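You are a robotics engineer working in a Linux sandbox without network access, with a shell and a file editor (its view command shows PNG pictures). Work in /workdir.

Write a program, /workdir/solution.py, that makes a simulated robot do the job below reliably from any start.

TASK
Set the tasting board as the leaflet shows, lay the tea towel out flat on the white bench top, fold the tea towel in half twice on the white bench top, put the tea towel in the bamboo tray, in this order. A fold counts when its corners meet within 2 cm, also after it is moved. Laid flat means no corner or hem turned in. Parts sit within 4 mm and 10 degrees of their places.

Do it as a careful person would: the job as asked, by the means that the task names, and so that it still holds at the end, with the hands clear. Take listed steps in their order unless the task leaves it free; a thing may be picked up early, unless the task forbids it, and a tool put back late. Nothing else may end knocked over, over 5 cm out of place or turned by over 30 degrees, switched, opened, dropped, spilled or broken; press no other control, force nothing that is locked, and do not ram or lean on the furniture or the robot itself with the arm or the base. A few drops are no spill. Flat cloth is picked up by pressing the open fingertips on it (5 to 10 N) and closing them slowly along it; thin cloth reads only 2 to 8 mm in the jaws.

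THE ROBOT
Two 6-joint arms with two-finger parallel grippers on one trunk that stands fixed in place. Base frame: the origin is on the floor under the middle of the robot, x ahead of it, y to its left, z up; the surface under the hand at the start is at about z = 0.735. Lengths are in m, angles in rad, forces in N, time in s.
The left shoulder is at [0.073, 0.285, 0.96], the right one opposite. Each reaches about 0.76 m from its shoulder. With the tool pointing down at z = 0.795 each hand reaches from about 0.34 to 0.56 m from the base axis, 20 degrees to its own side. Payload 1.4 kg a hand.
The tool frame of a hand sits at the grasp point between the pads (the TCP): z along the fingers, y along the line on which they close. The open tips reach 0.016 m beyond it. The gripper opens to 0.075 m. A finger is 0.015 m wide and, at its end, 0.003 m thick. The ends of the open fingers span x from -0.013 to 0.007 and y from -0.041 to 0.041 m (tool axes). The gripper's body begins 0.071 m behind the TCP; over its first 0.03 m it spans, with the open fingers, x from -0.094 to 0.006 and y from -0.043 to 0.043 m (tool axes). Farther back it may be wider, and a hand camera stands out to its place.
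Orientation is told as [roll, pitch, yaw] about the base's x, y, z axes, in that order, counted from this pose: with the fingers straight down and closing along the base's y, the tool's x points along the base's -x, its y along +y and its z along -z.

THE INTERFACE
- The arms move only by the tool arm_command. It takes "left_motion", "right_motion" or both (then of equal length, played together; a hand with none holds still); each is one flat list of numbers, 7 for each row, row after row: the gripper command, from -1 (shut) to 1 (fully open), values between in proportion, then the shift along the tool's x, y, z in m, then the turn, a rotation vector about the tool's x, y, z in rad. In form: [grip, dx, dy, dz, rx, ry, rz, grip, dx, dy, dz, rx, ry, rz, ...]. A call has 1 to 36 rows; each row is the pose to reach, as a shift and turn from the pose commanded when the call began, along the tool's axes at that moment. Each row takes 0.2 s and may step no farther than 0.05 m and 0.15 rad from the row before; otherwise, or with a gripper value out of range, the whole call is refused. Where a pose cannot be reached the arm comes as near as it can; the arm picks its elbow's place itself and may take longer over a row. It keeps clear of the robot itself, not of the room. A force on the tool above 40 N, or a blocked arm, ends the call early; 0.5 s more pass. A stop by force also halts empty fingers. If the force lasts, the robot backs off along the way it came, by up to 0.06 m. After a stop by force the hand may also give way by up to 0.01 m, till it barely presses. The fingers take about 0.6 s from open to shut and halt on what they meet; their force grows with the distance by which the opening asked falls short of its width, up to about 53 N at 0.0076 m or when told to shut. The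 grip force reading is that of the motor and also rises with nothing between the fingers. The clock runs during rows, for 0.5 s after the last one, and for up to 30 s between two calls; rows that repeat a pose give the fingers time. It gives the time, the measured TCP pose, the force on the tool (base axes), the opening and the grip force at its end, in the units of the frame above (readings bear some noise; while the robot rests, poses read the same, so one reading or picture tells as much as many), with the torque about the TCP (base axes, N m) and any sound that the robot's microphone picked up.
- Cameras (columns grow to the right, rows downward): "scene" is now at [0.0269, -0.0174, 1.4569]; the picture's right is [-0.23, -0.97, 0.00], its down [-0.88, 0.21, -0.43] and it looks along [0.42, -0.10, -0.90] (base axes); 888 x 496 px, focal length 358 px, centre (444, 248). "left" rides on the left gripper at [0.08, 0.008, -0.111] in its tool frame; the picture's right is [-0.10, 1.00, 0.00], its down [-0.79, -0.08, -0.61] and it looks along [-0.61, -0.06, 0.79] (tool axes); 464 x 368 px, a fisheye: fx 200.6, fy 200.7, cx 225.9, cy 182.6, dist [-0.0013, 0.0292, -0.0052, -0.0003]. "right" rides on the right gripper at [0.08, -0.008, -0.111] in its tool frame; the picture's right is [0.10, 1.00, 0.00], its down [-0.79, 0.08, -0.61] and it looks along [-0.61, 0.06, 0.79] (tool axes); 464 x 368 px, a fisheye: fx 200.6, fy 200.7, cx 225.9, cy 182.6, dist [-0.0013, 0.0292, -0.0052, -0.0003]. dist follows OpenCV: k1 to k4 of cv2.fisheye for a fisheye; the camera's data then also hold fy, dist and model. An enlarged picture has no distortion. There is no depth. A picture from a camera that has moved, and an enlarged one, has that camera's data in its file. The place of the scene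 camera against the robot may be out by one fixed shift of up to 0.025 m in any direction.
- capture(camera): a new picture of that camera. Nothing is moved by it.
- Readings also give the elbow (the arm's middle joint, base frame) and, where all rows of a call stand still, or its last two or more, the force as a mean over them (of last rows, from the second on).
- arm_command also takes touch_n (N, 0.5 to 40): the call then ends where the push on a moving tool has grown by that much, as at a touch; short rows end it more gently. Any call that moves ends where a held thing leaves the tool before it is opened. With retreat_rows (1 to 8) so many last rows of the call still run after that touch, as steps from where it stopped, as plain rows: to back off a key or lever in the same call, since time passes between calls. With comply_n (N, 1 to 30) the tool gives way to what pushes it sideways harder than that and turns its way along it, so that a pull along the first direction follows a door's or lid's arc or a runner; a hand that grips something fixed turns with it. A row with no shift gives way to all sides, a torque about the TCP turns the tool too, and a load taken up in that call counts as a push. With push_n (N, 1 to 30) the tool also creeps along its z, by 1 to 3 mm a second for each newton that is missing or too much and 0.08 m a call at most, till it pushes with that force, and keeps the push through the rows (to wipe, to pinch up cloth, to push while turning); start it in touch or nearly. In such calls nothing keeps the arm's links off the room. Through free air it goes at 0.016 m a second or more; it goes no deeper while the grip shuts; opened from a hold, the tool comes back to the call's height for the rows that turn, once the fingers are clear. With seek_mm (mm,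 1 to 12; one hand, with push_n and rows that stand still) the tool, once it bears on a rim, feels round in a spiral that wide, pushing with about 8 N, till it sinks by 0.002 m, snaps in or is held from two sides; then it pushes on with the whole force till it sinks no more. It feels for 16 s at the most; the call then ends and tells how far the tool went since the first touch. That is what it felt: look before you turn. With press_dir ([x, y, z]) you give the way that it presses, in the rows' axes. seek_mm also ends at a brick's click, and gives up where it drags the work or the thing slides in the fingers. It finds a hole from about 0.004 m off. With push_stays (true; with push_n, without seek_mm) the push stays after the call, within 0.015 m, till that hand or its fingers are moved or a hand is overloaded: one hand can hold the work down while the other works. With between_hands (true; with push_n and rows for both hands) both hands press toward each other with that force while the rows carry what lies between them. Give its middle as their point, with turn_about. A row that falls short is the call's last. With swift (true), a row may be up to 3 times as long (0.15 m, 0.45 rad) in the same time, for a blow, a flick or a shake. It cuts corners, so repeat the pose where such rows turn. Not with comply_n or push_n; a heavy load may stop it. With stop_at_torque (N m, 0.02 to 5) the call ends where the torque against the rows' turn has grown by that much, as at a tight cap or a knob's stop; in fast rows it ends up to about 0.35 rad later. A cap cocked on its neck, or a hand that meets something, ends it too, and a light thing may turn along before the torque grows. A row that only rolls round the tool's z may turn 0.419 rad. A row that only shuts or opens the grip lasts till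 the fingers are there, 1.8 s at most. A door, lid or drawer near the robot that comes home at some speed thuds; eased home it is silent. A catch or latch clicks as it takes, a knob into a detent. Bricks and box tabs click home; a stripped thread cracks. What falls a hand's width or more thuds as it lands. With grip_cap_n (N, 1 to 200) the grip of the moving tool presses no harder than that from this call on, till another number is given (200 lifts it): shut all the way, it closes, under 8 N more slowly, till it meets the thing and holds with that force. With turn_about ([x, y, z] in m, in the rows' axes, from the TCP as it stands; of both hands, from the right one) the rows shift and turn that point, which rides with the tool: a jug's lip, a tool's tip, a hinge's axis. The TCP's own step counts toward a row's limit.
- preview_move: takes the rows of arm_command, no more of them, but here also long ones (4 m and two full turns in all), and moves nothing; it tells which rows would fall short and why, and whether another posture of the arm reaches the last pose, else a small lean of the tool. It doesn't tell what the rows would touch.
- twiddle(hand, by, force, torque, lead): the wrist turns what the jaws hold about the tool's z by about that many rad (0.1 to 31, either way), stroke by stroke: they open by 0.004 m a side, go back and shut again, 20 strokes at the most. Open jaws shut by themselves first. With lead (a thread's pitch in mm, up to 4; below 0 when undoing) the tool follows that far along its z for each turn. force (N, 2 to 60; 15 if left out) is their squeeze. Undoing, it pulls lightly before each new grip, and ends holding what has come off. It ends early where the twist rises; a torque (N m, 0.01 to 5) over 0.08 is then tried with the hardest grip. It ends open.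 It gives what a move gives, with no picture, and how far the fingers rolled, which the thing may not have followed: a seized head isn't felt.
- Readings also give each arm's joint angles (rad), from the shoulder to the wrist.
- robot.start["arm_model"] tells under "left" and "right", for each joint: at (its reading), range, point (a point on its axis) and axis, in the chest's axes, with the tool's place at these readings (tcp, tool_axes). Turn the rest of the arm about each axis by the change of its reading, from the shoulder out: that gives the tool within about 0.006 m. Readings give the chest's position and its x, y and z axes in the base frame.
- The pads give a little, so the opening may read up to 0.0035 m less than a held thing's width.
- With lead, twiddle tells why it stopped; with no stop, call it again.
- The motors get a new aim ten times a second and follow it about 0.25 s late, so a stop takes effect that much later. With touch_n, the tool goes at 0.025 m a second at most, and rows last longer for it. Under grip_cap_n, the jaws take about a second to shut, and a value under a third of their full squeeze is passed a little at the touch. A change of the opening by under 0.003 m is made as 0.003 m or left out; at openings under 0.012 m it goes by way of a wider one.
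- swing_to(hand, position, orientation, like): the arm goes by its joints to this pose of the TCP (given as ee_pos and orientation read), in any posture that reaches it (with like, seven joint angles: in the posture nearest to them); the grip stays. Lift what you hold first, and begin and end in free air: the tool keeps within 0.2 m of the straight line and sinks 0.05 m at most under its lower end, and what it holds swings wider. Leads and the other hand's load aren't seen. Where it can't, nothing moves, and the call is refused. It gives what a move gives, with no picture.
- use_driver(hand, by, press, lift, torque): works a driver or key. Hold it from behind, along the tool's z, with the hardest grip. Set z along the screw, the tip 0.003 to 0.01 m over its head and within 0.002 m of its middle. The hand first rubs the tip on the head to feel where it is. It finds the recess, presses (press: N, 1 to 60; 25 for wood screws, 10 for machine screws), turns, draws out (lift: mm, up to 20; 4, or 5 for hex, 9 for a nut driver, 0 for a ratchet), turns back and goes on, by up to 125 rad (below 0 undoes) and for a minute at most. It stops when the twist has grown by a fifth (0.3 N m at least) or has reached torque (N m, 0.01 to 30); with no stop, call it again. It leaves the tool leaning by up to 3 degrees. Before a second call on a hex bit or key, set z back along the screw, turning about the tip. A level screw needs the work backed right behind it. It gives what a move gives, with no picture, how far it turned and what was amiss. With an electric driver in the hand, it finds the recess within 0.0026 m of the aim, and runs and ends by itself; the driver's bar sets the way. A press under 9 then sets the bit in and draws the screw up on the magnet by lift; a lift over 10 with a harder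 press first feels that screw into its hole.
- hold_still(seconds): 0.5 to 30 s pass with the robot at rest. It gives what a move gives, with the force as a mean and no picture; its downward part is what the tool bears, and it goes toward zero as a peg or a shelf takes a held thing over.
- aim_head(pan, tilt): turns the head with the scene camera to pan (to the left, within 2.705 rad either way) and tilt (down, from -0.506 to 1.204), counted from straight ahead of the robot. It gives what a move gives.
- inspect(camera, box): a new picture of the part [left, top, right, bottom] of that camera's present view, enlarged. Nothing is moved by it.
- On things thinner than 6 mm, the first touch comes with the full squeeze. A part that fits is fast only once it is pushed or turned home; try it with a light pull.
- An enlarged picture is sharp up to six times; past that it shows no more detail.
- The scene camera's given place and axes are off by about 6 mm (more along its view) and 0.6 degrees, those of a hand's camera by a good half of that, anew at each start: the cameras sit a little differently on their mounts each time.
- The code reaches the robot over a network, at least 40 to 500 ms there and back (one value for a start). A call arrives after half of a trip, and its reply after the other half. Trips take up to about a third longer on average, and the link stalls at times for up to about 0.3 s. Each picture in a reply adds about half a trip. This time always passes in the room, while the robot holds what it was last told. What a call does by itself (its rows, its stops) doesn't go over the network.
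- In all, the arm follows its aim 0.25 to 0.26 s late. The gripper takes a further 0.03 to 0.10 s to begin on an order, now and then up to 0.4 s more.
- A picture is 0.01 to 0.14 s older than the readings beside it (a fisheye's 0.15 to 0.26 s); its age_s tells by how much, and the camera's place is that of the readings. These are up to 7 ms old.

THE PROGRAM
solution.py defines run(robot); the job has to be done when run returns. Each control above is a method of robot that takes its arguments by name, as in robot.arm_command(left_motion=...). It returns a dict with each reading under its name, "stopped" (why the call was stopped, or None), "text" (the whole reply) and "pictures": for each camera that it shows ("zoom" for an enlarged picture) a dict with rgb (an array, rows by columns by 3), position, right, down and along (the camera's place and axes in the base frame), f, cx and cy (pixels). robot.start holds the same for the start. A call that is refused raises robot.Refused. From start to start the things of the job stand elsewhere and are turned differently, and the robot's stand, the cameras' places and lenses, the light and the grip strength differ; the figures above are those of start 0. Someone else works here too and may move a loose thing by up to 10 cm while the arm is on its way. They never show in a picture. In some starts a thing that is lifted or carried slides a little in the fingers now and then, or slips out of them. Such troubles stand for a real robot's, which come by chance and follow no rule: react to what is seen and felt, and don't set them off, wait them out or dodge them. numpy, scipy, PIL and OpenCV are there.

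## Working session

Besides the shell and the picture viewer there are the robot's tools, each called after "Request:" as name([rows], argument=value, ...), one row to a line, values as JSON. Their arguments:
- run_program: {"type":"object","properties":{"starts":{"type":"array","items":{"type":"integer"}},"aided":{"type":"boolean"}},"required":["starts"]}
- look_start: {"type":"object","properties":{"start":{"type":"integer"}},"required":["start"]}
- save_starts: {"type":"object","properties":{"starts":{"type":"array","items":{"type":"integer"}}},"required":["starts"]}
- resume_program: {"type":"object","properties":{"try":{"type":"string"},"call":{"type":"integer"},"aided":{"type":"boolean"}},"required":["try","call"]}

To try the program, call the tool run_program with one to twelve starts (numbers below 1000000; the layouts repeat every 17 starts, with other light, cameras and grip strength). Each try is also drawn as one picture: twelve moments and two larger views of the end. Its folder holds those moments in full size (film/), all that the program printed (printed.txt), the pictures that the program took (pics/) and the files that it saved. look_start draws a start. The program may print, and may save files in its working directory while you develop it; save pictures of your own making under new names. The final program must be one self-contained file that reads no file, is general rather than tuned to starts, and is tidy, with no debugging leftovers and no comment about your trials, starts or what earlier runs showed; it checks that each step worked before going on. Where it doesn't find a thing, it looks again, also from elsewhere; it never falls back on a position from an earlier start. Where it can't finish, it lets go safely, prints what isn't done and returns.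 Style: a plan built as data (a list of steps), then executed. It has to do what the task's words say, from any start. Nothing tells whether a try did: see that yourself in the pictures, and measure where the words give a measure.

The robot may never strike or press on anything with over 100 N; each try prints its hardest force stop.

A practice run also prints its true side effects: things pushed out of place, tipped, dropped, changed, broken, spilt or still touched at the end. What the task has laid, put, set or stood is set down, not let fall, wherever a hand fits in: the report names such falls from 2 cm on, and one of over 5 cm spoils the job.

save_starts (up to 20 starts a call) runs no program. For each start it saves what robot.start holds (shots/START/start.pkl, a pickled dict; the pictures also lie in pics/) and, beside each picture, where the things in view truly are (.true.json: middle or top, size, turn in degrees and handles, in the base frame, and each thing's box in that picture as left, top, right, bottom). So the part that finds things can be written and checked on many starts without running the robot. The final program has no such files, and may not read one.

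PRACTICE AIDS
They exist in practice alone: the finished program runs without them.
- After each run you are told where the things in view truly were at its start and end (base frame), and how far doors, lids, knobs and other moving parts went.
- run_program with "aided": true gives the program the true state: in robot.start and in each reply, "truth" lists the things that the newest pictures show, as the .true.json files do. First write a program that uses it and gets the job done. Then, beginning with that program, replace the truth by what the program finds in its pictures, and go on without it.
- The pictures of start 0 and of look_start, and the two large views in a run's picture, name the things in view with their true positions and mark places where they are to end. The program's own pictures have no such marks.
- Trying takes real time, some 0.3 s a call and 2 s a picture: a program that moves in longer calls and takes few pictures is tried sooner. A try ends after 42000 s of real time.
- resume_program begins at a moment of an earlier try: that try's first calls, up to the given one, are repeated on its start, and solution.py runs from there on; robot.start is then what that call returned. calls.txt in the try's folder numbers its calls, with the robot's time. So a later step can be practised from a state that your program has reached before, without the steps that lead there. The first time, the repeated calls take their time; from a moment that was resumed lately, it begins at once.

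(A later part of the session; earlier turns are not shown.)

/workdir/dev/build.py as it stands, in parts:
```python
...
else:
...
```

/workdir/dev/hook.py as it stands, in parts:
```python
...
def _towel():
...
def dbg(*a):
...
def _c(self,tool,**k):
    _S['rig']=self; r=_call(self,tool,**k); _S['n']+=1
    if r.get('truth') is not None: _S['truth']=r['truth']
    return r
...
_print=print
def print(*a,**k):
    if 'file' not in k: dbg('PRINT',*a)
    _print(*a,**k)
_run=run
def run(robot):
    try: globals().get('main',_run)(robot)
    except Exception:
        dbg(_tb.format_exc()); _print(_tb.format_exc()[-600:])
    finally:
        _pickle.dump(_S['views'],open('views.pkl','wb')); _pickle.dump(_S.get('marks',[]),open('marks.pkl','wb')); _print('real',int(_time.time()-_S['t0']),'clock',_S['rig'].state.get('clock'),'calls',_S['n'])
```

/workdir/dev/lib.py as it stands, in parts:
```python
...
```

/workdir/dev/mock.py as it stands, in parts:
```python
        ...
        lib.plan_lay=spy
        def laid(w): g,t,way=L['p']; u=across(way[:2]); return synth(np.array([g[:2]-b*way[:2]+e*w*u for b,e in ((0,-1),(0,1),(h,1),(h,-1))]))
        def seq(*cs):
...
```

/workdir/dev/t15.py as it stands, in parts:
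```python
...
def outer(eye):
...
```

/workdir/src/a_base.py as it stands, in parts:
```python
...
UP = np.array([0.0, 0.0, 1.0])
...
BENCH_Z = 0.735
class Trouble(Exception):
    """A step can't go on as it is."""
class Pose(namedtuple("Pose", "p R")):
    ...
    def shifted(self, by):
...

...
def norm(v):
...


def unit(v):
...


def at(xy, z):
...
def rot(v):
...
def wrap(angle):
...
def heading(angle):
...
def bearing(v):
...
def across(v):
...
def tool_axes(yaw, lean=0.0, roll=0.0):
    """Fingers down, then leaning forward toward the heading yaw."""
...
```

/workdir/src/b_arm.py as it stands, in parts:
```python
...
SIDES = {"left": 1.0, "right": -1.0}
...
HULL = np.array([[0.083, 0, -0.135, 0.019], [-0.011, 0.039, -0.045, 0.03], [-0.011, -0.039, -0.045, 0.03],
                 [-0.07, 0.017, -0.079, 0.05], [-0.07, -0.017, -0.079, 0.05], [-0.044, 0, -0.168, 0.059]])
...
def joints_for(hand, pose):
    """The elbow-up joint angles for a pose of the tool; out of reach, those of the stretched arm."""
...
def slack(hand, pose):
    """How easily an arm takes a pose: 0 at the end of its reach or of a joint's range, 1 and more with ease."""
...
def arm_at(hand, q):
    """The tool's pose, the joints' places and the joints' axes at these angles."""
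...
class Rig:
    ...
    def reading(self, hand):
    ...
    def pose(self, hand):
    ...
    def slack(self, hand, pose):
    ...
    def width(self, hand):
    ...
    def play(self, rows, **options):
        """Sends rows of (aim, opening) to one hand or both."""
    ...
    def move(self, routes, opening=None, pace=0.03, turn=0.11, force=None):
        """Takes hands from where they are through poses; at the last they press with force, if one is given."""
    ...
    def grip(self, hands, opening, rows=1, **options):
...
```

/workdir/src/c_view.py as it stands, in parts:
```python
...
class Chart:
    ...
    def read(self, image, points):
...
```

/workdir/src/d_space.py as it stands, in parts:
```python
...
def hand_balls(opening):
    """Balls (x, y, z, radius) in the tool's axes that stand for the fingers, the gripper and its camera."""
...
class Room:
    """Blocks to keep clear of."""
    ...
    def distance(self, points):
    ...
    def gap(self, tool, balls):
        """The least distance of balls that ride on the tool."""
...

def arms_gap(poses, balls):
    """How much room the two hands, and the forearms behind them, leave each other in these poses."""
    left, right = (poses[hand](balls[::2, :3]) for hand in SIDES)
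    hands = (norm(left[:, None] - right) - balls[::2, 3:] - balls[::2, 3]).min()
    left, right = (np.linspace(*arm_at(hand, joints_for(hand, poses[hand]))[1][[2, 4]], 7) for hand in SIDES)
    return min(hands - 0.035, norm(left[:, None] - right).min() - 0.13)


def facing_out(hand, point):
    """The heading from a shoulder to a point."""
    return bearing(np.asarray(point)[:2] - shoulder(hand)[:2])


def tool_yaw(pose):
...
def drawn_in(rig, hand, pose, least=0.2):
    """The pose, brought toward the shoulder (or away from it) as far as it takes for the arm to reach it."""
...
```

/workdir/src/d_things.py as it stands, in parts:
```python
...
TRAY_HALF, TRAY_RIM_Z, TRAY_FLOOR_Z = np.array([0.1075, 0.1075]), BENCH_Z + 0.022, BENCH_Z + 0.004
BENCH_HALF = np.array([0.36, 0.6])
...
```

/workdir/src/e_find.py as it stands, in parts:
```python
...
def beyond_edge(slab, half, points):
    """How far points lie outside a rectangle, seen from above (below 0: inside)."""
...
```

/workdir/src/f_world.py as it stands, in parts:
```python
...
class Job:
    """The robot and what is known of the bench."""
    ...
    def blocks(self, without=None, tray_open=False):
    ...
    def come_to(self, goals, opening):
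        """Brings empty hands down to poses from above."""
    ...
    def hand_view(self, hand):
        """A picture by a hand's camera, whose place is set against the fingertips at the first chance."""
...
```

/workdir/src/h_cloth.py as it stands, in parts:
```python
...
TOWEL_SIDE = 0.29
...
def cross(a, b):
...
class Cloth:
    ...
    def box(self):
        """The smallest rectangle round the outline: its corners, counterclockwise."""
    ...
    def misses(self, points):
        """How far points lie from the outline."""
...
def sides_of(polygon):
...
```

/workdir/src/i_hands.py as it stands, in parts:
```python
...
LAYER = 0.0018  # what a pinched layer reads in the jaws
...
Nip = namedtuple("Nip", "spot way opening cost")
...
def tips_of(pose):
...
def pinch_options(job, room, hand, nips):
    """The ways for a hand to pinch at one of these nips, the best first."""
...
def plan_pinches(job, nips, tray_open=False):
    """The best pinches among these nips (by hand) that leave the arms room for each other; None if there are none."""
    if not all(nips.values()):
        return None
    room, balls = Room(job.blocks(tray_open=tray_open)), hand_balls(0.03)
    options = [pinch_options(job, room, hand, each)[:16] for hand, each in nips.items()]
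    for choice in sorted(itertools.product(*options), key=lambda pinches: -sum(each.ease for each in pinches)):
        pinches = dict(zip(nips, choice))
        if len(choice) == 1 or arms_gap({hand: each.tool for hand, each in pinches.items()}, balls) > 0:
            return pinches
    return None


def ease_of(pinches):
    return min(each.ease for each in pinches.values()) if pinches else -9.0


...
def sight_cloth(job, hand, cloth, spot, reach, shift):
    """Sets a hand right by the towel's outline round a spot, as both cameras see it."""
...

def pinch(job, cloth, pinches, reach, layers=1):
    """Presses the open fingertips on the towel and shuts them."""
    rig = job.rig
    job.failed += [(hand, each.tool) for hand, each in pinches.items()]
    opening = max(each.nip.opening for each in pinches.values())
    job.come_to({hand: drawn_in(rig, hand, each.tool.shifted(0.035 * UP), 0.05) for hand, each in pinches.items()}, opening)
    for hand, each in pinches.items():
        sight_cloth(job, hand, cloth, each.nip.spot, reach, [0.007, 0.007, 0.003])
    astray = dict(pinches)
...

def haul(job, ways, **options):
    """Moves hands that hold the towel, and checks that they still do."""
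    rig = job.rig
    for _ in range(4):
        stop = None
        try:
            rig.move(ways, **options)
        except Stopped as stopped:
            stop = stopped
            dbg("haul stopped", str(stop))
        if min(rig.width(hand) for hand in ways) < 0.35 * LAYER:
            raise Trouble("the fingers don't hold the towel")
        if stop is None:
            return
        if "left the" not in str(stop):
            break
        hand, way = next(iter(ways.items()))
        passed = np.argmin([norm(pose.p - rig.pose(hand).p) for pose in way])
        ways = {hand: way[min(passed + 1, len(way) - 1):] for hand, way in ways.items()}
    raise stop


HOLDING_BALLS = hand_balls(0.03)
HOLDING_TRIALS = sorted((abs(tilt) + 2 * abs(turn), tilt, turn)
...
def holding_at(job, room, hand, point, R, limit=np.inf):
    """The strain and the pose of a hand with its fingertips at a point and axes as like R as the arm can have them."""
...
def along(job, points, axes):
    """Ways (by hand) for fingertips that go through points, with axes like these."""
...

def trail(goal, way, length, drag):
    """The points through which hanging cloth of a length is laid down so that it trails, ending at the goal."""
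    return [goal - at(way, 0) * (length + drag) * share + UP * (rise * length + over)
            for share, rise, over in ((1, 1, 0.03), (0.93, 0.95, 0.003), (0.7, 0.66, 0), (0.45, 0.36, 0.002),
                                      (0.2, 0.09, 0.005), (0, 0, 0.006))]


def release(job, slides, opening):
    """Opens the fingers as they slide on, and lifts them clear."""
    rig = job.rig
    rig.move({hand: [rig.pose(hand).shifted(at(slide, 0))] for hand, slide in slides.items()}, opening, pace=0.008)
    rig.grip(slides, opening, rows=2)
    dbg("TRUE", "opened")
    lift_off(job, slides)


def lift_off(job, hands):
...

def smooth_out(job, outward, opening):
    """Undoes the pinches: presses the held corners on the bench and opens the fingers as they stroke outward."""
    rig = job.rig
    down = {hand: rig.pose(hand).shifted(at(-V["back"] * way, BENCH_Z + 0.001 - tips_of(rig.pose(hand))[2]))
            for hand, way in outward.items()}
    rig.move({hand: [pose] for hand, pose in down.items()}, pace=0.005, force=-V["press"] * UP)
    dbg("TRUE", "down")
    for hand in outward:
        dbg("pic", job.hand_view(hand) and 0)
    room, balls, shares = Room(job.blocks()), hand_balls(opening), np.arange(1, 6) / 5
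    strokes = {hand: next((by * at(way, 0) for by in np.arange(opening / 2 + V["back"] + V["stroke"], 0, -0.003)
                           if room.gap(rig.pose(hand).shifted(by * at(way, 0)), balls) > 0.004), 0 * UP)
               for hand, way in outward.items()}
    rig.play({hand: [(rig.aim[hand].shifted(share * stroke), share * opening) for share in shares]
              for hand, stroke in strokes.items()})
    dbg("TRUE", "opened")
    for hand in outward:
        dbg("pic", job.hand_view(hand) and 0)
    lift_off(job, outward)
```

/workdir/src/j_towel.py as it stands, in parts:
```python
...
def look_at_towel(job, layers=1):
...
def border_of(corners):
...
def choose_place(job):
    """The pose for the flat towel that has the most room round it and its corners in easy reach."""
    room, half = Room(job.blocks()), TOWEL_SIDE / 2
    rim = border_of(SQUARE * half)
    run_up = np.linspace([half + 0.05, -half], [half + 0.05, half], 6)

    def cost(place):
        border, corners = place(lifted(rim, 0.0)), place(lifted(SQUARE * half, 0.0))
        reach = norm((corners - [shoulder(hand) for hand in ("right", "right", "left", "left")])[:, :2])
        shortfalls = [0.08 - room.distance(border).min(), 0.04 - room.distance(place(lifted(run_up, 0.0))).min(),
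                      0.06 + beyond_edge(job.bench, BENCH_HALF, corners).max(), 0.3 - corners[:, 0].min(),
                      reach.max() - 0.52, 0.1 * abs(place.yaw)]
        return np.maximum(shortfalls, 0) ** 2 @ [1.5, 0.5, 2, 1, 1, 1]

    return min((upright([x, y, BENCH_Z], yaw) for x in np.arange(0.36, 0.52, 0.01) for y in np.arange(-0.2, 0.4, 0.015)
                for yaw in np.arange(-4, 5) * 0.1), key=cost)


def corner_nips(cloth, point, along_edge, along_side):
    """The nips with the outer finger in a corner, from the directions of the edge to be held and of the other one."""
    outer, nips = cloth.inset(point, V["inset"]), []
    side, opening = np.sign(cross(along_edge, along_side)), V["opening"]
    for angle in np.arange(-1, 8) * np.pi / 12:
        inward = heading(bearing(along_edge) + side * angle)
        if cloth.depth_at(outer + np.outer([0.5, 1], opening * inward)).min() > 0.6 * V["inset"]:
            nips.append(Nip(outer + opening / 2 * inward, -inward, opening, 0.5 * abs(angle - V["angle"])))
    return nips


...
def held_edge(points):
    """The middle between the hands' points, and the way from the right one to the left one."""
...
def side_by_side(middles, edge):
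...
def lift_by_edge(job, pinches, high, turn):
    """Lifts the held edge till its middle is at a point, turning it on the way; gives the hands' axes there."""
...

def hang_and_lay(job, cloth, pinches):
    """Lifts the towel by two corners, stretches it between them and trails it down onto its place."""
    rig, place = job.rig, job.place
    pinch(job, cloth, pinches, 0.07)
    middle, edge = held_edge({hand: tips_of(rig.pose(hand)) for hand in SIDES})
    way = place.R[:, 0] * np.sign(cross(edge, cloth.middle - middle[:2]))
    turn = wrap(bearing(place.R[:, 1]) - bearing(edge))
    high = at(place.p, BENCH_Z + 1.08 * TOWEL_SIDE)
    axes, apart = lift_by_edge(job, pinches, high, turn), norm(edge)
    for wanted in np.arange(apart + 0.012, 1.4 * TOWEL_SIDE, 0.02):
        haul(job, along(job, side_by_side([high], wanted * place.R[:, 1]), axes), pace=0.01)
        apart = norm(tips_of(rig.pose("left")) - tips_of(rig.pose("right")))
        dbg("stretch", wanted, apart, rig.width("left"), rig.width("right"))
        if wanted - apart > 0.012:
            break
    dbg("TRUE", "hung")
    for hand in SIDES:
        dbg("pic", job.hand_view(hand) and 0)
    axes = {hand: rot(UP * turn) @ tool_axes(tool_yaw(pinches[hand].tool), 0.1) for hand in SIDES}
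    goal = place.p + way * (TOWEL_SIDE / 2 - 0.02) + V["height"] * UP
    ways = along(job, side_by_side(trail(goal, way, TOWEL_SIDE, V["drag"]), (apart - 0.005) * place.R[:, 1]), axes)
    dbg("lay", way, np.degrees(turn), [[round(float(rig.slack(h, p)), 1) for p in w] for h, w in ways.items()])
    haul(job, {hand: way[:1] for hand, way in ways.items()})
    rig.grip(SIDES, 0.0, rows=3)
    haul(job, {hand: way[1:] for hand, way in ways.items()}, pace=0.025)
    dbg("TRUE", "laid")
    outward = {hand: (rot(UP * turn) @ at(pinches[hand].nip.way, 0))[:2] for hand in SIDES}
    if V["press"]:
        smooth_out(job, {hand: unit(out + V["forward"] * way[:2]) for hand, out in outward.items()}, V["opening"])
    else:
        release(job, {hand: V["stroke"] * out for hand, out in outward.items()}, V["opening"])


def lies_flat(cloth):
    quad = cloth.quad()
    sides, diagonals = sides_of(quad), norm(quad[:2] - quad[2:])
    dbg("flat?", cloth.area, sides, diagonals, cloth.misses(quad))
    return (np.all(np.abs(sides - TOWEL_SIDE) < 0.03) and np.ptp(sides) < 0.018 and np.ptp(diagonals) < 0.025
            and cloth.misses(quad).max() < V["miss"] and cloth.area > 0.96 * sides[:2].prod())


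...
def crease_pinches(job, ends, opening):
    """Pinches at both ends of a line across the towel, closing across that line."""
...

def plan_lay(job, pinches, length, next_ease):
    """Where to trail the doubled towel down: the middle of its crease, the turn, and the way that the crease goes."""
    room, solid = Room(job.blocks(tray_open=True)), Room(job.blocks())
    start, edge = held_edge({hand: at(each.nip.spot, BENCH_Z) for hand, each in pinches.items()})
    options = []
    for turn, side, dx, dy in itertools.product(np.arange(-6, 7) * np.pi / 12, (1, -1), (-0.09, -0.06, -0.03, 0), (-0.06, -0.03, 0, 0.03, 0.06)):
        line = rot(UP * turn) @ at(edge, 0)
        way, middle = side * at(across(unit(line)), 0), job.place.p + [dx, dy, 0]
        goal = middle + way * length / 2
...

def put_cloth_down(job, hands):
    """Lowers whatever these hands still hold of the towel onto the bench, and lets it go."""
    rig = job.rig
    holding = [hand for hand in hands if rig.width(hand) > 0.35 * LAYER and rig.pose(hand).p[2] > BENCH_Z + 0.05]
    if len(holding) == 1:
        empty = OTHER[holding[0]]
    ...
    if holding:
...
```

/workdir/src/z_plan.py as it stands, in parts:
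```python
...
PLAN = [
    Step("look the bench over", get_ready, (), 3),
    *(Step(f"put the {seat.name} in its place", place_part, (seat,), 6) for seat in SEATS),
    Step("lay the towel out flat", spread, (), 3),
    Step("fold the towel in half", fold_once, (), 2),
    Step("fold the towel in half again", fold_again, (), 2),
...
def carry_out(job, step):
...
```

```bash
cd /workdir/dev; cp -r ../src ../src_v2; python3 - <<'E'
p='../src/d_space.py'; s=open(p).read()
old=s[s.index("def arms_gap("):s.index("def facing_out(")]
new='''def arms_gap(poses, balls):
    """How much room to spare the two hands, and the forearms behind them, leave each other in these poses."""
    gaps = []
    for cloud, margin in ((balls, 0.02), (HULL, 0.014)):
        left, right = (poses[hand](cloud[:, :3]) for hand in SIDES)
        gaps.append((norm(left[:, None] - right) - cloud[:, 3:] - cloud[:, 3]).min() - margin)
    left, right = (np.linspace(*arm_at(hand, joints_for(hand, poses[hand]))[1][[2, 4]], 7) for hand in SIDES)
    return min(*gaps, norm(left[:, None] - right).min() - 0.13)


'''
s=s.replace(old,new); open(p,'w').write(s)

p='../src/i_hands.py'; s=open(p).read()
s=s.replace("room, balls = Room(job.blocks(tray_open=tray_open)), hand_balls(0.03)\n    options = [pinch_options(job, room, hand, each)[:16]","room, balls = Room(job.blocks(tray_open=tray_open)), hand_balls(0.05)\n    options = [pinch_options(job, room, hand, each)[:24]")
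old=s[s.index("def pinch(job"):s.index("def haul(")]
new='''def push_on(rig, ways, **options):
    """Moves hands through poses, going on where the robot stops because cloth has left the fingers."""
    for _ in range(4):
        try:
            return rig.move(ways, **options)
        except Stopped as stop:
            if "left the" not in str(stop):
                raise
        hand, way = next(iter(ways.items()))
        passed = np.argmin([norm(pose.p - rig.pose(hand).p) for pose in way])
        ways = {hand: way[min(passed + 1, len(way) - 1):] for hand, way in ways.items()}
    raise Trouble("the cloth keeps catching on the fingers")


def sweep(rig, shifts, opening, rows):
    """Opens or shuts fingers that press on the cloth while the hands shift along it."""
    rig.play({hand: [(rig.aim[hand].shifted(share * at(shift, 0)), rig.opening[hand] + share * (opening - rig.opening[hand]))
                     for share in np.arange(1, rows + 1) / rows] for hand, shift in shifts.items()})


def pinch(job, cloth, pinches, reach, layers=1, inward=0.0):
    """Presses the open fingertips on the towel and shuts them; with inward, the inner finger moves less than the outer."""
    rig = job.rig
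    job.failed += [(hand, each.tool) for hand, each in pinches.items()]
    opening = max(each.nip.opening for each in pinches.values())
    job.come_to({hand: drawn_in(rig, hand, each.tool.shifted(0.035 * UP), 0.05) for hand, each in pinches.items()}, opening)
    for hand, each in pinches.items():
        sight_cloth(job, hand, cloth, each.nip.spot, reach, [0.007, 0.007, 0.003])
    astray = dict(pinches)
    for attempt in range(3):
        ways = {}
        for hand, each in astray.items():
            miss = at(rig.pose(hand).p - each.tool.p, 0) * (attempt > 0)
            aim = each.tool.shifted(-0.4 * miss)
            ways[hand] = [rig.pose(hand).shifted(0.015 * UP)] * (attempt > 0) + [aim.shifted(0.016 * UP), aim]
        push_on(rig, ways, pace=0.012, force=-V["force"] * UP)
        for hand, each in list(astray.items()):
            sunk = each.tool.p[2] + 0.001 * (layers - 1) - rig.pose(hand).p[2]
            if rig.state[hand + "_contact_force"][2] > 4:
                rig.offset[hand] = rig.offset[hand] + sunk * UP
            sight_cloth(job, hand, cloth, each.nip.spot, reach, [0.005, 0.005, 0.0005])
            dbg("pressed", hand, sunk * 1e3, (rig.pose(hand).p - each.tool.p) * 1e3, rig.state[hand + "_contact_force"])
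            if norm((rig.pose(hand).p - each.tool.p)[:2]) < V["aim"]:
                del astray[hand]
        if not astray:
            break
    dbg("TRUE", "pressed")
    sweep(rig, {hand: -inward * opening / 2 * each.nip.way for hand, each in pinches.items()}, 0.0, V["rows"])
    rig.grip(pinches, 0.0, rows=2, grip_cap_n=200)
    dbg("TRUE", "shut")
    haul(job, {hand: [rig.pose(hand).shifted(0.015 * UP)] for hand in pinches}, pace=0.008)
    dbg("TRUE", "lifted")
    del job.failed[-len(pinches):]


'''
s=s.replace(old,new)
old=s[s.index("def haul("):s.index("HOLDING_BALLS =")]
new='''def haul(job, ways, **options):
    """Moves hands that hold the towel, and checks that they still do."""
    push_on(job.rig, ways, **options)
    if min(job.rig.width(hand) for hand in ways) < 0.35 * LAYER:
        raise Trouble("the fingers don't hold the towel")


'''
s=s.replace(old,new)
old=s[s.index("def trail("):s.index("def release(")]
new='''def trail(goal, way, length, drag):
    """The points through which hanging cloth of a length is laid down so that it trails, ending at the goal.

    The hem is swept along as it first touches, so that it bends away behind."""
    steps = ((length + drag, length + 0.025), (length + drag - 0.012, length + 0.004),
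             (length - 0.035 + 0.3 * drag, length - 0.035), (0.45 * length + 0.3 * drag, 0.43 * length),
             (0.15 * length + 0.3 * drag, 0.1 * length + 0.005), (0.0, 0.006))
    return [goal - back * at(way, 0) + rise * UP for back, rise in steps]


'''
s=s.replace(old,new)
old=s[s.index("def smooth_out("):]
new='''def smooth_out(job, outward, opening, stroke):
    """Undoes the pinches: presses them on the bench and opens the fingers as they stroke outward."""
    rig = job.rig
    down = {hand: rig.pose(hand).shifted(at(-V["back"] * way, BENCH_Z + 0.001 - tips_of(rig.pose(hand))[2]))
            for hand, way in outward.items()}
    rig.move({hand: [pose] for hand, pose in down.items()}, pace=0.005, force=-V["press"] * UP)
    dbg("TRUE", "down")
    room, balls = Room(job.blocks(tray_open=True)), hand_balls(opening)
    sweep(rig, {hand: next((by * way for by in np.arange(stroke + V["back"], 0, -0.003)
                            if room.gap(rig.pose(hand).shifted(by * at(way, 0)), balls) > 0.004), 0 * way)
                for hand, way in outward.items()}, opening, 8)
    dbg("TRUE", "opened")
    lift_off(job, outward)
'''
s=s.replace(old,new); open(p,'w').write(s)

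p='../src/j_towel.py'; s=open(p).read()
s=s.replace("run_up = np.linspace([half + 0.05, -half], [half + 0.05, half], 6)","run_up = np.linspace([half + 0.07, -half], [half + 0.07, half], 6)")
s=s.replace("0.06 + beyond_edge(job.bench, BENCH_HALF, corners).max(), 0.3 - corners[:, 0].min(),","0.06 + beyond_edge(job.bench, BENCH_HALF, corners).max(), 0.3 - corners[:, 0].min(),")
s=s.replace("for angle in np.arange(-1, 8) * np.pi / 12:","for angle in np.arange(-1, 8) * np.pi / 12 + 0.05:")
s=s.replace("opening, 0.5 * abs(angle - V[\"angle\"])))","opening, 0.9 * abs(angle - V[\"angle\"])))")
old=s[s.index("def hang_and_lay("):s.index("def lies_flat(")]
new='''def hang_and_lay(job, cloth, pinches):
    """Lifts the towel by two corners, stretches it between them and trails it down onto its place."""
    rig, place = job.rig, job.place
    pinch(job, cloth, pinches, 0.08, inward=V["sweep"])
    middle, edge = held_edge({hand: tips_of(rig.pose(hand)) for hand in SIDES})
    way = place.R[:, 0] * np.sign(cross(edge, cloth.middle - middle[:2]))
    turn = wrap(bearing(place.R[:, 1]) - bearing(edge))
    high = at(place.p, BENCH_Z + 1.08 * TOWEL_SIDE)
    axes, apart = lift_by_edge(job, pinches, high, turn), norm(edge)
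    for wanted in np.arange(apart + 0.012, 1.4 * TOWEL_SIDE, 0.02):
        haul(job, along(job, side_by_side([high], wanted * place.R[:, 1]), axes), pace=0.01)
        apart = norm(tips_of(rig.pose("left")) - tips_of(rig.pose("right")))
        dbg("stretch", wanted, apart, rig.width("left"), rig.width("right"))
        if wanted - apart > 0.012:
            break
    dbg("TRUE", "hung")
    outward = {hand: (rot(UP * turn) @ at(pinches[hand].nip.way, 0))[:2] for hand in SIDES}
    ahead = V["inset"] + V["opening"] * np.clip(np.mean([out @ way[:2] for out in outward.values()]), 0, 1)
    axes = {hand: rot(UP * turn) @ tool_axes(tool_yaw(pinches[hand].tool), 0.1) for hand in SIDES}
    goal = place.p + way * (TOWEL_SIDE / 2 - ahead) + V["height"] * UP
    apart = max(apart - 0.003, 0.16)
    ways = along(job, side_by_side(trail(goal, way, TOWEL_SIDE - ahead, V["drag"]), apart * place.R[:, 1]), axes)
    dbg("lay", way, np.degrees(turn), [[round(float(rig.slack(h, p)), 1) for p in w] for h, w in ways.items()])
    haul(job, {hand: way[:1] for hand, way in ways.items()})
    rig.grip(SIDES, 0.0, rows=3)
    haul(job, {hand: way[1:] for hand, way in ways.items()}, pace=0.025)
    dbg("TRUE", "laid")
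    smooth_out(job, outward, V["opening"], V["opening"] / 2 + V["stroke"])


'''
s=s.replace(old,new)
old=s[s.index("def plan_lay("):s.index("def put_cloth_down(")]
new='''def plan_lay(job, pinches, ends, length, next_ease):
    """Where to trail the doubled towel down: the middle of its crease, the turn, and the way that the crease goes."""
    room, solid = Room(job.blocks(tray_open=True)), Room(job.blocks())
    start, tall = at(np.mean(ends, 0), BENCH_Z), V["fold_opening"] / 2
    options = []
    for turn, side, dx, dy in itertools.product(np.arange(-6, 7) * np.pi / 12, (1, -1), (-0.09, -0.06, -0.03, 0), (-0.06, -0.03, 0, 0.03, 0.06)):
        line = rot(UP * turn) @ at(ends[1] - ends[0], 0)
        way, middle = side * at(across(unit(line)), 0), job.place.p + [dx, dy, 0]
        goal = middle + way * length / 2
        corners = np.array([goal - back * way + end * line / 2 for back, end in ((0, -1), (0, 1), (length + 0.04, 1), (length + 0.04, -1))])
        cost = 40 * max(0.04 - solid.distance(border_of(corners)).min(), 0) + 0.1 * abs(turn) + norm(goal - start)
        cost += 40 * max(0.03 + beyond_edge(job.bench, BENCH_HALF, corners).max(), 0)
        options.append((cost, turn, goal - tall * way, way, line, middle))
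    best = (6.0, None)
    for cost, turn, goal, way, line, middle in sorted(options, key=lambda option: option[0]):
        spin = rot(UP * turn)
        for point in trail(goal, way, length - tall, V["fold_drag"])[::-5]:
            poses = {}
            for hand, each in pinches.items():
                tips = point + spin @ at(each.nip.spot - start[:2], 0)
                strain, poses[hand] = holding_at(job, room, hand, tips, spin @ each.tool.R, 2 * (best[0] - cost))
                cost += strain / 2
            if not all(poses.values()) or len(poses) > 1 and arms_gap(poses, HOLDING_BALLS) < 0:
                break
        else:
            cost += 2 * (1 - next_ease(middle[:2], way[:2], unit(line[:2])))
            best = min(best, (cost, (goal, turn, way)), key=lambda option: option[0])
    if best[1] is None:
        raise Trouble("there is no room in reach for folding the towel")
    dbg("lay plan", best[0], best[1][0], np.degrees(best[1][1]), best[1][2])
    return best[1]


def carry(job, pinches, start, stages):
    """Moves the held towel so that the point start on it goes through stages of a point and a turn."""
    ways = {hand: [] for hand in pinches}
    for point, turn in stages:
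        spin = rot(UP * turn)
        step = along(job, {hand: [point + spin @ at(each.nip.spot - start[:2], 0)] for hand, each in pinches.items()},
                     {hand: spin @ each.tool.R for hand, each in pinches.items()})
        ways = {hand: way + step[hand] for hand, way in ways.items()}
    haul(job, ways, pace=0.02)


def lift_and_trail(job, pinches, start, points, turn):
    """Lifts the towel clear, takes it to the first of these points and trails it through the others."""
    top = at(start, points[0][2])
    carry(job, pinches, start, [(at(start, z), 0.0) for z in np.linspace(BENCH_Z + 0.04, top[2], 3)])
    dbg("TRUE", "hung")
    for hand in pinches:
        dbg("pic", job.hand_view(hand) and 0)
    carry(job, pinches, start, [(top + share * (points[0] - top), share * turn) for share in (0.25, 0.5, 0.75, 1.0)])
    job.rig.grip(pinches, 0.0, rows=3)
    carry(job, pinches, start, [(point, turn) for point in points[1:]])
    dbg("TRUE", "laid")
    for hand in pinches:
        dbg("pic", job.hand_view(hand) and 0)


def fold_by_crease(job, cloth, pinches, ends, layers, next_ease):
    """Lifts the towel by the line of its crease, so that the halves hang together, and trails them down."""
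    length, tall = TOWEL_SIDE / 2, V["fold_opening"] / 2
    goal, turn, way = plan_lay(job, pinches, ends, length, next_ease)
    pinch(job, cloth, pinches, 0.2, layers)
    lift_and_trail(job, pinches, np.mean(ends, 0), trail(goal + V["fold_height"] * UP, way, length - tall, V["fold_drag"]), turn)
    release(job, {hand: (tall + V["fold_slide"]) * way for hand in pinches}, 0.024)
    job.folds = [(rot(UP * turn) @ at(fold, 0))[:2] for fold in job.folds] + [-way[:2]]


def midlines(quad):
    """The two lines that halve a rectangle, the shorter first."""
    middles = (quad + np.roll(quad, -1, 0)) / 2
    return sorted((middles[0::2], middles[1::2]), key=lambda ends: norm(ends[0] - ends[1]))


def second_pinches(job, ends, loose):
    if V["share"] is None:
        return crease_pinches(job, ends, V["second_opening"])
    line = unit(ends[1] - ends[0])
    spot = np.mean(ends, 0) + (V["share"] - 0.5) * norm(ends[1] - ends[0]) * line * np.sign(line @ loose)
    return max((plan_pinches(job, {hand: [Nip(spot, across(line), V["second_opening"], 0.0)]}) for hand in SIDES), key=ease_of)


def fold_once(job):
    cloth = look_at_towel(job)
    job.place = job.place or choose_place(job)
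    V.update(force=V["first_force"], fold_opening=V["first_opening"])
    pinches, ends = max(((crease_pinches(job, ends, V["fold_opening"]), ends) for ends in midlines(cloth.quad())), key=lambda option: ease_of(option[0]))
    if not pinches:
        raise Trouble("the towel's sides are out of reach")

    def next_ease(middle, way, line):
        return ease_of(second_pinches(job, [middle + side * TOWEL_SIDE / 4 * way for side in (1, -1)], -way))

    job.folds = []
    fold_by_crease(job, cloth, pinches, ends, 1, next_ease)
    cloth = look_at_towel(job, 2)
    dbg("FOLD1", sides_of(cloth.quad()), sides_of(cloth.box()), cloth.misses(cloth.quad()))


def stack_pinches(job, middle, out):
    """A pinch at the middle of the folded towel's edge, closing along that edge."""
    spot = middle - V["stack_inset"] * out
    return plan_pinches(job, {"left": [Nip(spot, across(out), V["stack_opening"], 0.0)]})


def fold_again(job):
    cloth = look_at_towel(job, 2)
    V.update(force=V["second_force"], fold_opening=V["second_opening"])
    ends = midlines(cloth.quad())[0]
    pinches = second_pinches(job, ends, job.folds[0])
    if not pinches:
        raise Trouble("the towel's middle is out of reach")

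    def next_ease(middle, way, line):
        return ease_of(stack_pinches(job, middle + way * TOWEL_SIDE / 4, way))

    fold_by_crease(job, cloth, pinches, ends, 2, next_ease)
    cloth = look_at_towel(job, 4)
    dbg("FOLD2", sides_of(cloth.quad()), sides_of(cloth.box()), cloth.misses(cloth.quad()))


def put_in_tray(job):
    """Takes the towel by its last crease and trails it down into the tray."""
    cloth, hand = look_at_towel(job, 4), "left"
    V.update(force=V["stack_force"])
    quad = cloth.quad()
    middles = (quad + np.roll(quad, -1, 0)) / 2
    crease = np.argmin(middles @ job.folds[-1])
    out = -across(unit(quad[(crease + 1) % 4] - quad[crease]))
    pinches = stack_pinches(job, middles[crease], out)
    if not pinches:
        raise Trouble("the folded towel is out of reach")
    start, room, options = pinches[hand].nip.spot, Room(job.blocks(tray_open=True)), []
    length = (start - middles[crease - 2]) @ out
    for quarter in range(4):
        way = heading(job.tray.yaw + quarter * np.pi / 2)
        turn = wrap(bearing(way) - bearing(out))
        goal = at(job.tray.p[:2] + (start - quad.mean(0)) @ out * way, TRAY_FLOOR_Z + 0.006)
        points, R = trail(goal, way, length, V["stack_drag"]), rot(UP * turn) @ pinches[hand].tool.R
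        points[0][2] += 0.025
        strain = sum(holding_at(job, room, hand, point, R)[0] for point in points[::5])
        options.append((strain + 0.3 * abs(turn), points, turn, way))
    _, points, turn, way = min(options, key=lambda option: option[0])
    pinch(job, cloth, pinches, 0.15, 4)
    lift_and_trail(job, pinches, start, points, turn)
    if V["stack_smooth"]:
        rig = job.rig
        rig.move({hand: [rig.pose(hand).shifted(UP * (TRAY_FLOOR_Z + 0.004 - tips_of(rig.pose(hand))[2]))]}, pace=0.005, force=-4 * UP)
        sweep(rig, {hand: np.zeros(2)}, V["stack_opening"], 4)
        lift_off(job, pinches)
    else:
        release(job, {hand: np.zeros(2)}, V["stack_opening"])
    look_at_towel(job, 4)


'''
s=s.replace(old,new); open(p,'w').write(s)

p='hook.py'; s=open(p).read()
s=s.replace("""    if r.get('truth') is not None""","""    if tool=='arm_command':
        _S.setdefault('calls',[]).append(dict(n=_S['n'],k=k,aim={h:tuple(self.aim[h]) for h in SIDES},st={a:b for a,b in r.items() if a not in('pictures','truth')}))
        if r['stopped'] or 'out of reach' in r['text']: dbg('STOP',(r['stopped'] or '')[:80],*[(h[0],self.pose(h).p.round(3).tolist(),r[h+'_contact_force']) for h in SIDES],'gap %.3f'%arms_gap({h:self.reading(h) for h in SIDES},hand_balls(0.03)))
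    if r.get('truth') is not None""")
s=s.replace("_pickle.dump(_S.get('marks',[]),open('marks.pkl','wb'));","_pickle.dump(_S.get('marks',[]),open('marks.pkl','wb')); _pickle.dump(_S.get('calls',[]),open('calls.pkl','wb'));")
s=s.replace("""    if 'file' not in k: dbg('PRINT',*a)
    _print(*a,**k)""","""    if 'file' not in k:
        dbg('PRINT',*a)
        if str(a[0]).startswith('lay the towel out flat:'): return
    _print(*a,**k)""")
open(p,'w').write(s)
E
cat > x2.py <<'E'
import os
START=int(os.getcwd().rsplit('start',1)[1].split('_')[0]) if 'start' in os.getcwd() else 0
H=np.pi/2
V=dict(force=7.0,rows=12,aim=0.005,inset=0.010,opening=0.048,angle=0,sweep=1.0,drag=0.07,height=0.004,press=5.0,back=0.004,stroke=0.008,miss=0.008,
  first_opening=0.055,first_force=7.0,fold_opening=0.055,fold_drag=0.05,fold_height=0.003,fold_slide=0.005,second_opening=0.07,second_force=7.0,share=0.5,
  stack_inset=0.014,stack_opening=0.07,stack_force=7.0,stack_drag=0.025,stack_smooth=True,tea=True,least=8,most=11)
exec(open('/workdir/dev/variants.py').read())
V.update(VARIANTS.get(START,{}))
_R=dict(n=0,rng=np.random.default_rng(START))
def next_round(flat):
    n=_R['n']; _R['n']+=1
    if flat and n>=V['least'] or n>=V['most']: return True
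    if ROUNDS:
        k=(START+n*3)%len(ROUNDS); V.update(ROUNDS[k]); dbg('ROUND',k,ROUNDS[k])
    return False
def main(robot):
    job=Job(robot); dbg('V',START,V)
    for step in PLAN:
        if step.action is place_part and not V['tea']: continue
        dbg('STEP',step.name)
        ok=carry_out(job,step._replace(tries=12) if step.action is spread else step._replace(tries=3) if step.tries==2 else step)
        t=_towel()
        if t and step.action in (spread,fold_once,fold_again,put_in_tray):
            C=np.array(t['own_corners']); print(step.action.__name__,ok,t.get('lies_open'),(np.sort(norm(C[:,None]-C)[np.triu_indices(4,1)])*1000).round().astype(int))
        if not ok and step.action is not place_part: break
E
cat > variants.py <<'E'
def _r(angle,opening,sweep): return dict(angle=angle,opening=opening,sweep=sweep)
ROUNDS=[_r(0,.042,1),_r(0,.052,1),_r(H/2,.042,1),_r(H/2,.052,1),_r(H/4,.048,1),_r(0,.048,0),_r(H/2,.048,0),_r(H/2,.062,1)]
VARIANTS={
 1:dict(),
 2:dict(share=None,first_opening=0.048,second_opening=0.06),
 3:dict(second_force=12,stack_force=12,stack_smooth=False),
 4:dict(second_opening=0.055,stack_opening=0.055,first_opening=0.065),
 5:dict(share=0.35,first_opening=0.045,stack_smooth=False),
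 6:dict(share=None,second_force=12,stack_force=4),
 7:dict(second_force=4,stack_force=4,fold_slide=0.02),
 10:dict(share=None,second_opening=0.055,stack_inset=0.025),
 11:dict(second_opening=0.06,second_force=12,stack_opening=0.06,fold_height=0.01),
 13:dict(share=0.4,second_force=16,stack_force=16,fold_slide=-0.01),
 14:dict(share=None,first_opening=0.048,stack_inset=0.008),
 15:dict(second_opening=0.074,stack_opening=0.074,first_opening=0.06),
}
VARIANTS={k+187:v for k,v in VARIANTS.items()}
E
python3 build.py x2.py; sed -i "s/g,t,way=L\['p'\];/g,t,way=L['p']; g=g+way*V['fold_opening']\/2;/" mock.py; time python3 mock.py 188 189 192 193 197 198 201
```

```text
2362 lines
188 [ 0.41  -0.065] 0.0 heap[slack 0.45 gap -7 clear -7 ('l', [0.27, 0.13, 0.76], 7, 'smooth_out')['hang_and_lay', 'pinch', 'push_on'] 1s] far[slack 0.35 gap 28 clear -5 ('r', [0.54, -0.25, 0.75], 3, 'smooth_out') 0s] f1[slack 0.09 gap 16 clear 16  1s] [ 0.39 -0.08] 15 f2[slack 1.19 gap 350 clear 35  0s] [ 0.3  -0.09] 15 tray[slack 0.46 gap 235 clear 30  0s] 
189 [ 0.45  -0.005] 0.0 heap[slack 0.56 gap -7 clear 12 ['hang_and_lay', 'pinch', 'push_on'] 1s] far[slack 0.41 gap 25 clear 0  0s] f1[slack 0.07 gap 7 clear 42  7s] [ 0.43 -0.02] -60 f2[slack 0.41 gap -17 clear 2 ['fold_by_crease', 'pinch', 'push_on'] 1s] [0.46 0.04] -45 tray[slack 0.32 gap 433 clear 11  0s] 
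192 [0.4 0.1] 0.0 heap[slack 0.45 gap 5 clear -5 ('l', [0.29, 0.3, 0.75], 8, 'smooth_out') 2s] far[slack 0.20 gap 27 clear 1  0s] f1[slack 0.14 gap 15 clear 11  1s] [0.42 0.09] -15 f2[slack 1.19 gap 442 clear 58  1s] [0.37 0.11] 75 tray[slack 0.78 gap 434 clear 10  0s] 
193 [ 0.44 -0.02] 0.0 heap[slack 0.46 gap -15 clear 6 ['hang_and_lay', 'pinch', 'push_on'] 1s] far[slack 0.33 gap 26 clear -13 ('r', [0.57, -0.22, 0.75], 3, 'smooth_out') 1s] f1[slack 0.13 gap 3 clear 15  5s] [0.42 0.02] -60 f2[slack 0.69 gap -32 clear 4 ['fold_by_crease', 'pinch', 'push_on'] 1s] [0.45 0.04] -30 tray[slack 0.30 gap 435 clear 11  0s] 
197 [0.41 0.07] 0.0 heap[slack -0.15 gap 5 clear -4 ('l', [0.27, 0.29, 0.75], 8, 'smooth_out') 1s] far[slack -0.00 gap 22 clear -8 ('r', [0.52, -0.13, 0.75], 3, 'smooth_out') 0s] f1[slack 0.04 gap 9 clear 20  5s] [ 0.41 -0.02] -45 f2[slack 0.20 gap -22 clear 15 ['fold_by_crease', 'pinch', 'push_on'] 1s] [0.39 0.05] -75 tray[slack 0.43 gap 408 clear 13  0s] 
198 [0.45  0.025] 0.0 heap[slack 0.45 gap -15 clear 1 ['hang_and_lay', 'pinch', 'push_on'] 1s] far[slack 0.39 gap 25 clear -15 ('r', [0.56, -0.18, 0.75], 3, 'smooth_out') 0s] f1[slack 0.09 gap 17 clear 23  1s] [0.46 0.03] 0 f2[slack 0.10 gap 388 clear 74  1s] [ 0.4  -0.02] 15 tray[slack 0.31 gap 333 clear 9  0s] 
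201 [0.41  0.085] 0.0 heap[slack 9.00 gap 1000 clear 1000 no two corners of the towel are in reach 1s] far[slack 0.31 gap 74 clear -58 ('r', [0.54, -0.12, 0.76], 4, 'push_on') 1s] f1[slack 0.01 gap -32 clear -11 ('l', [0.53, -0.01, 0.76], 4, 'release')['fold_by_crease', 'release', 'lift_off'] 3s] [ 0.39 -0.02] 15 f2[slack 0.50 gap -14 clear -1 ('r', [0.41, -0.04, 0.77], 4, 'push_on')['fold_by_crease', 'pinch', 'push_on'] 1s] [0.41 0.04] -45 tray[slack 0.21 gap 410 clear 8  0s] 
real	0m48.064s
user	0m44.549s
sys	0m0.484s
```

```bash
cd /workdir/dev; python3 - <<'E'
p='../src/i_hands.py'; s=open(p).read()
old=s[s.index("    for choice in sorted(itertools.product(*options)"):s.index("def ease_of(")]
new='''    best = (-np.inf, None)
    for choice in sorted(itertools.product(*options), key=lambda pinches: -sum(each.ease for each in pinches)):
        ease, pinches = sum(each.ease for each in choice), dict(zip(nips, choice))
        if ease <= best[0]:
            break
        gap = arms_gap({hand: each.tool for hand, each in pinches.items()}, balls) if len(choice) > 1 else 1.0
        if gap > 0.004:
            best = max(best, (ease - 15 * max(0.03 - gap, 0), pinches), key=lambda option: option[0])
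    return best[1]


'''
s=s.replace(old,new); open(p,'w').write(s)
E
python3 build.py x2.py; time python3 mock.py 189 193 197
```

```text
2366 lines
189 [ 0.45  -0.005] 0.0 heap[slack 0.56 gap -7 clear 12 ['hang_and_lay', 'pinch', 'push_on'] 1s] far[slack 0.41 gap 25 clear 0  0s] f1[slack 0.07 gap 259 clear 42 there is no room in reach for folding the towel 23s] 
193 [ 0.44 -0.02] 0.0 heap[slack -0.57 gap 5 clear 2  1s] far[slack 0.33 gap 26 clear -13 ('r', [0.57, -0.22, 0.75], 3, 'smooth_out') 1s] f1[slack 0.13 gap 237 clear 33 there is no room in reach for folding the towel 22s] 
197 [0.41 0.07] 0.0 heap[slack -0.15 gap 5 clear -4 ('l', [0.27, 0.29, 0.75], 8, 'smooth_out') 1s] far[slack -0.00 gap 22 clear -8 ('r', [0.52, -0.13, 0.75], 3, 'smooth_out') 0s] f1[slack 0.11 gap 277 clear 24 there is no room in reach for folding the towel 25s] 
real	1m17.952s
user	1m13.801s
sys	0m0.208s
```

```bash
cd /workdir/dev; sed -i 's/share=None,first_opening=0.048,second_opening=0.06/share=0.15,first_opening=0.048,second_opening=0.06/; s/share=None,second_force=12,stack_force=4/share=0.6,second_force=12,stack_force=4/; s/share=None,second_opening=0.055/share=0.45,second_opening=0.048/; s/share=None,first_opening=0.048,stack_inset/share=0.25,first_opening=0.048,stack_inset/' variants.py; python3 build.py x2.py; python3 mock.py 189 193
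```

```text
2366 lines
189 [ 0.45  -0.005] 0.0 heap[slack 0.56 gap -7 clear 12 ['hang_and_lay', 'pinch', 'push_on'] 1s] far[slack 0.41 gap 25 clear 0  1s] f1[slack 0.07 gap 28 clear 39  1s] [ 0.47 -0.07] 0 f2[slack 0.31 gap 355 clear 74  1s] [ 0.37 -0.03] 30 tray[slack 0.64 gap 317 clear 31  0s] 
193 [ 0.44 -0.02] 0.0 heap[slack -0.57 gap 5 clear 2  1s] far[slack 0.33 gap 26 clear -13 ('r', [0.57, -0.22, 0.75], 3, 'smooth_out') 0s] f1[slack 0.13 gap 27 clear 24  1s] [ 0.46 -0.02] 0 f2[slack 0.62 gap 358 clear 70  0s] [ 0.38 -0.05] 45 tray[slack 0.36 gap 322 clear 31  0s] 
```

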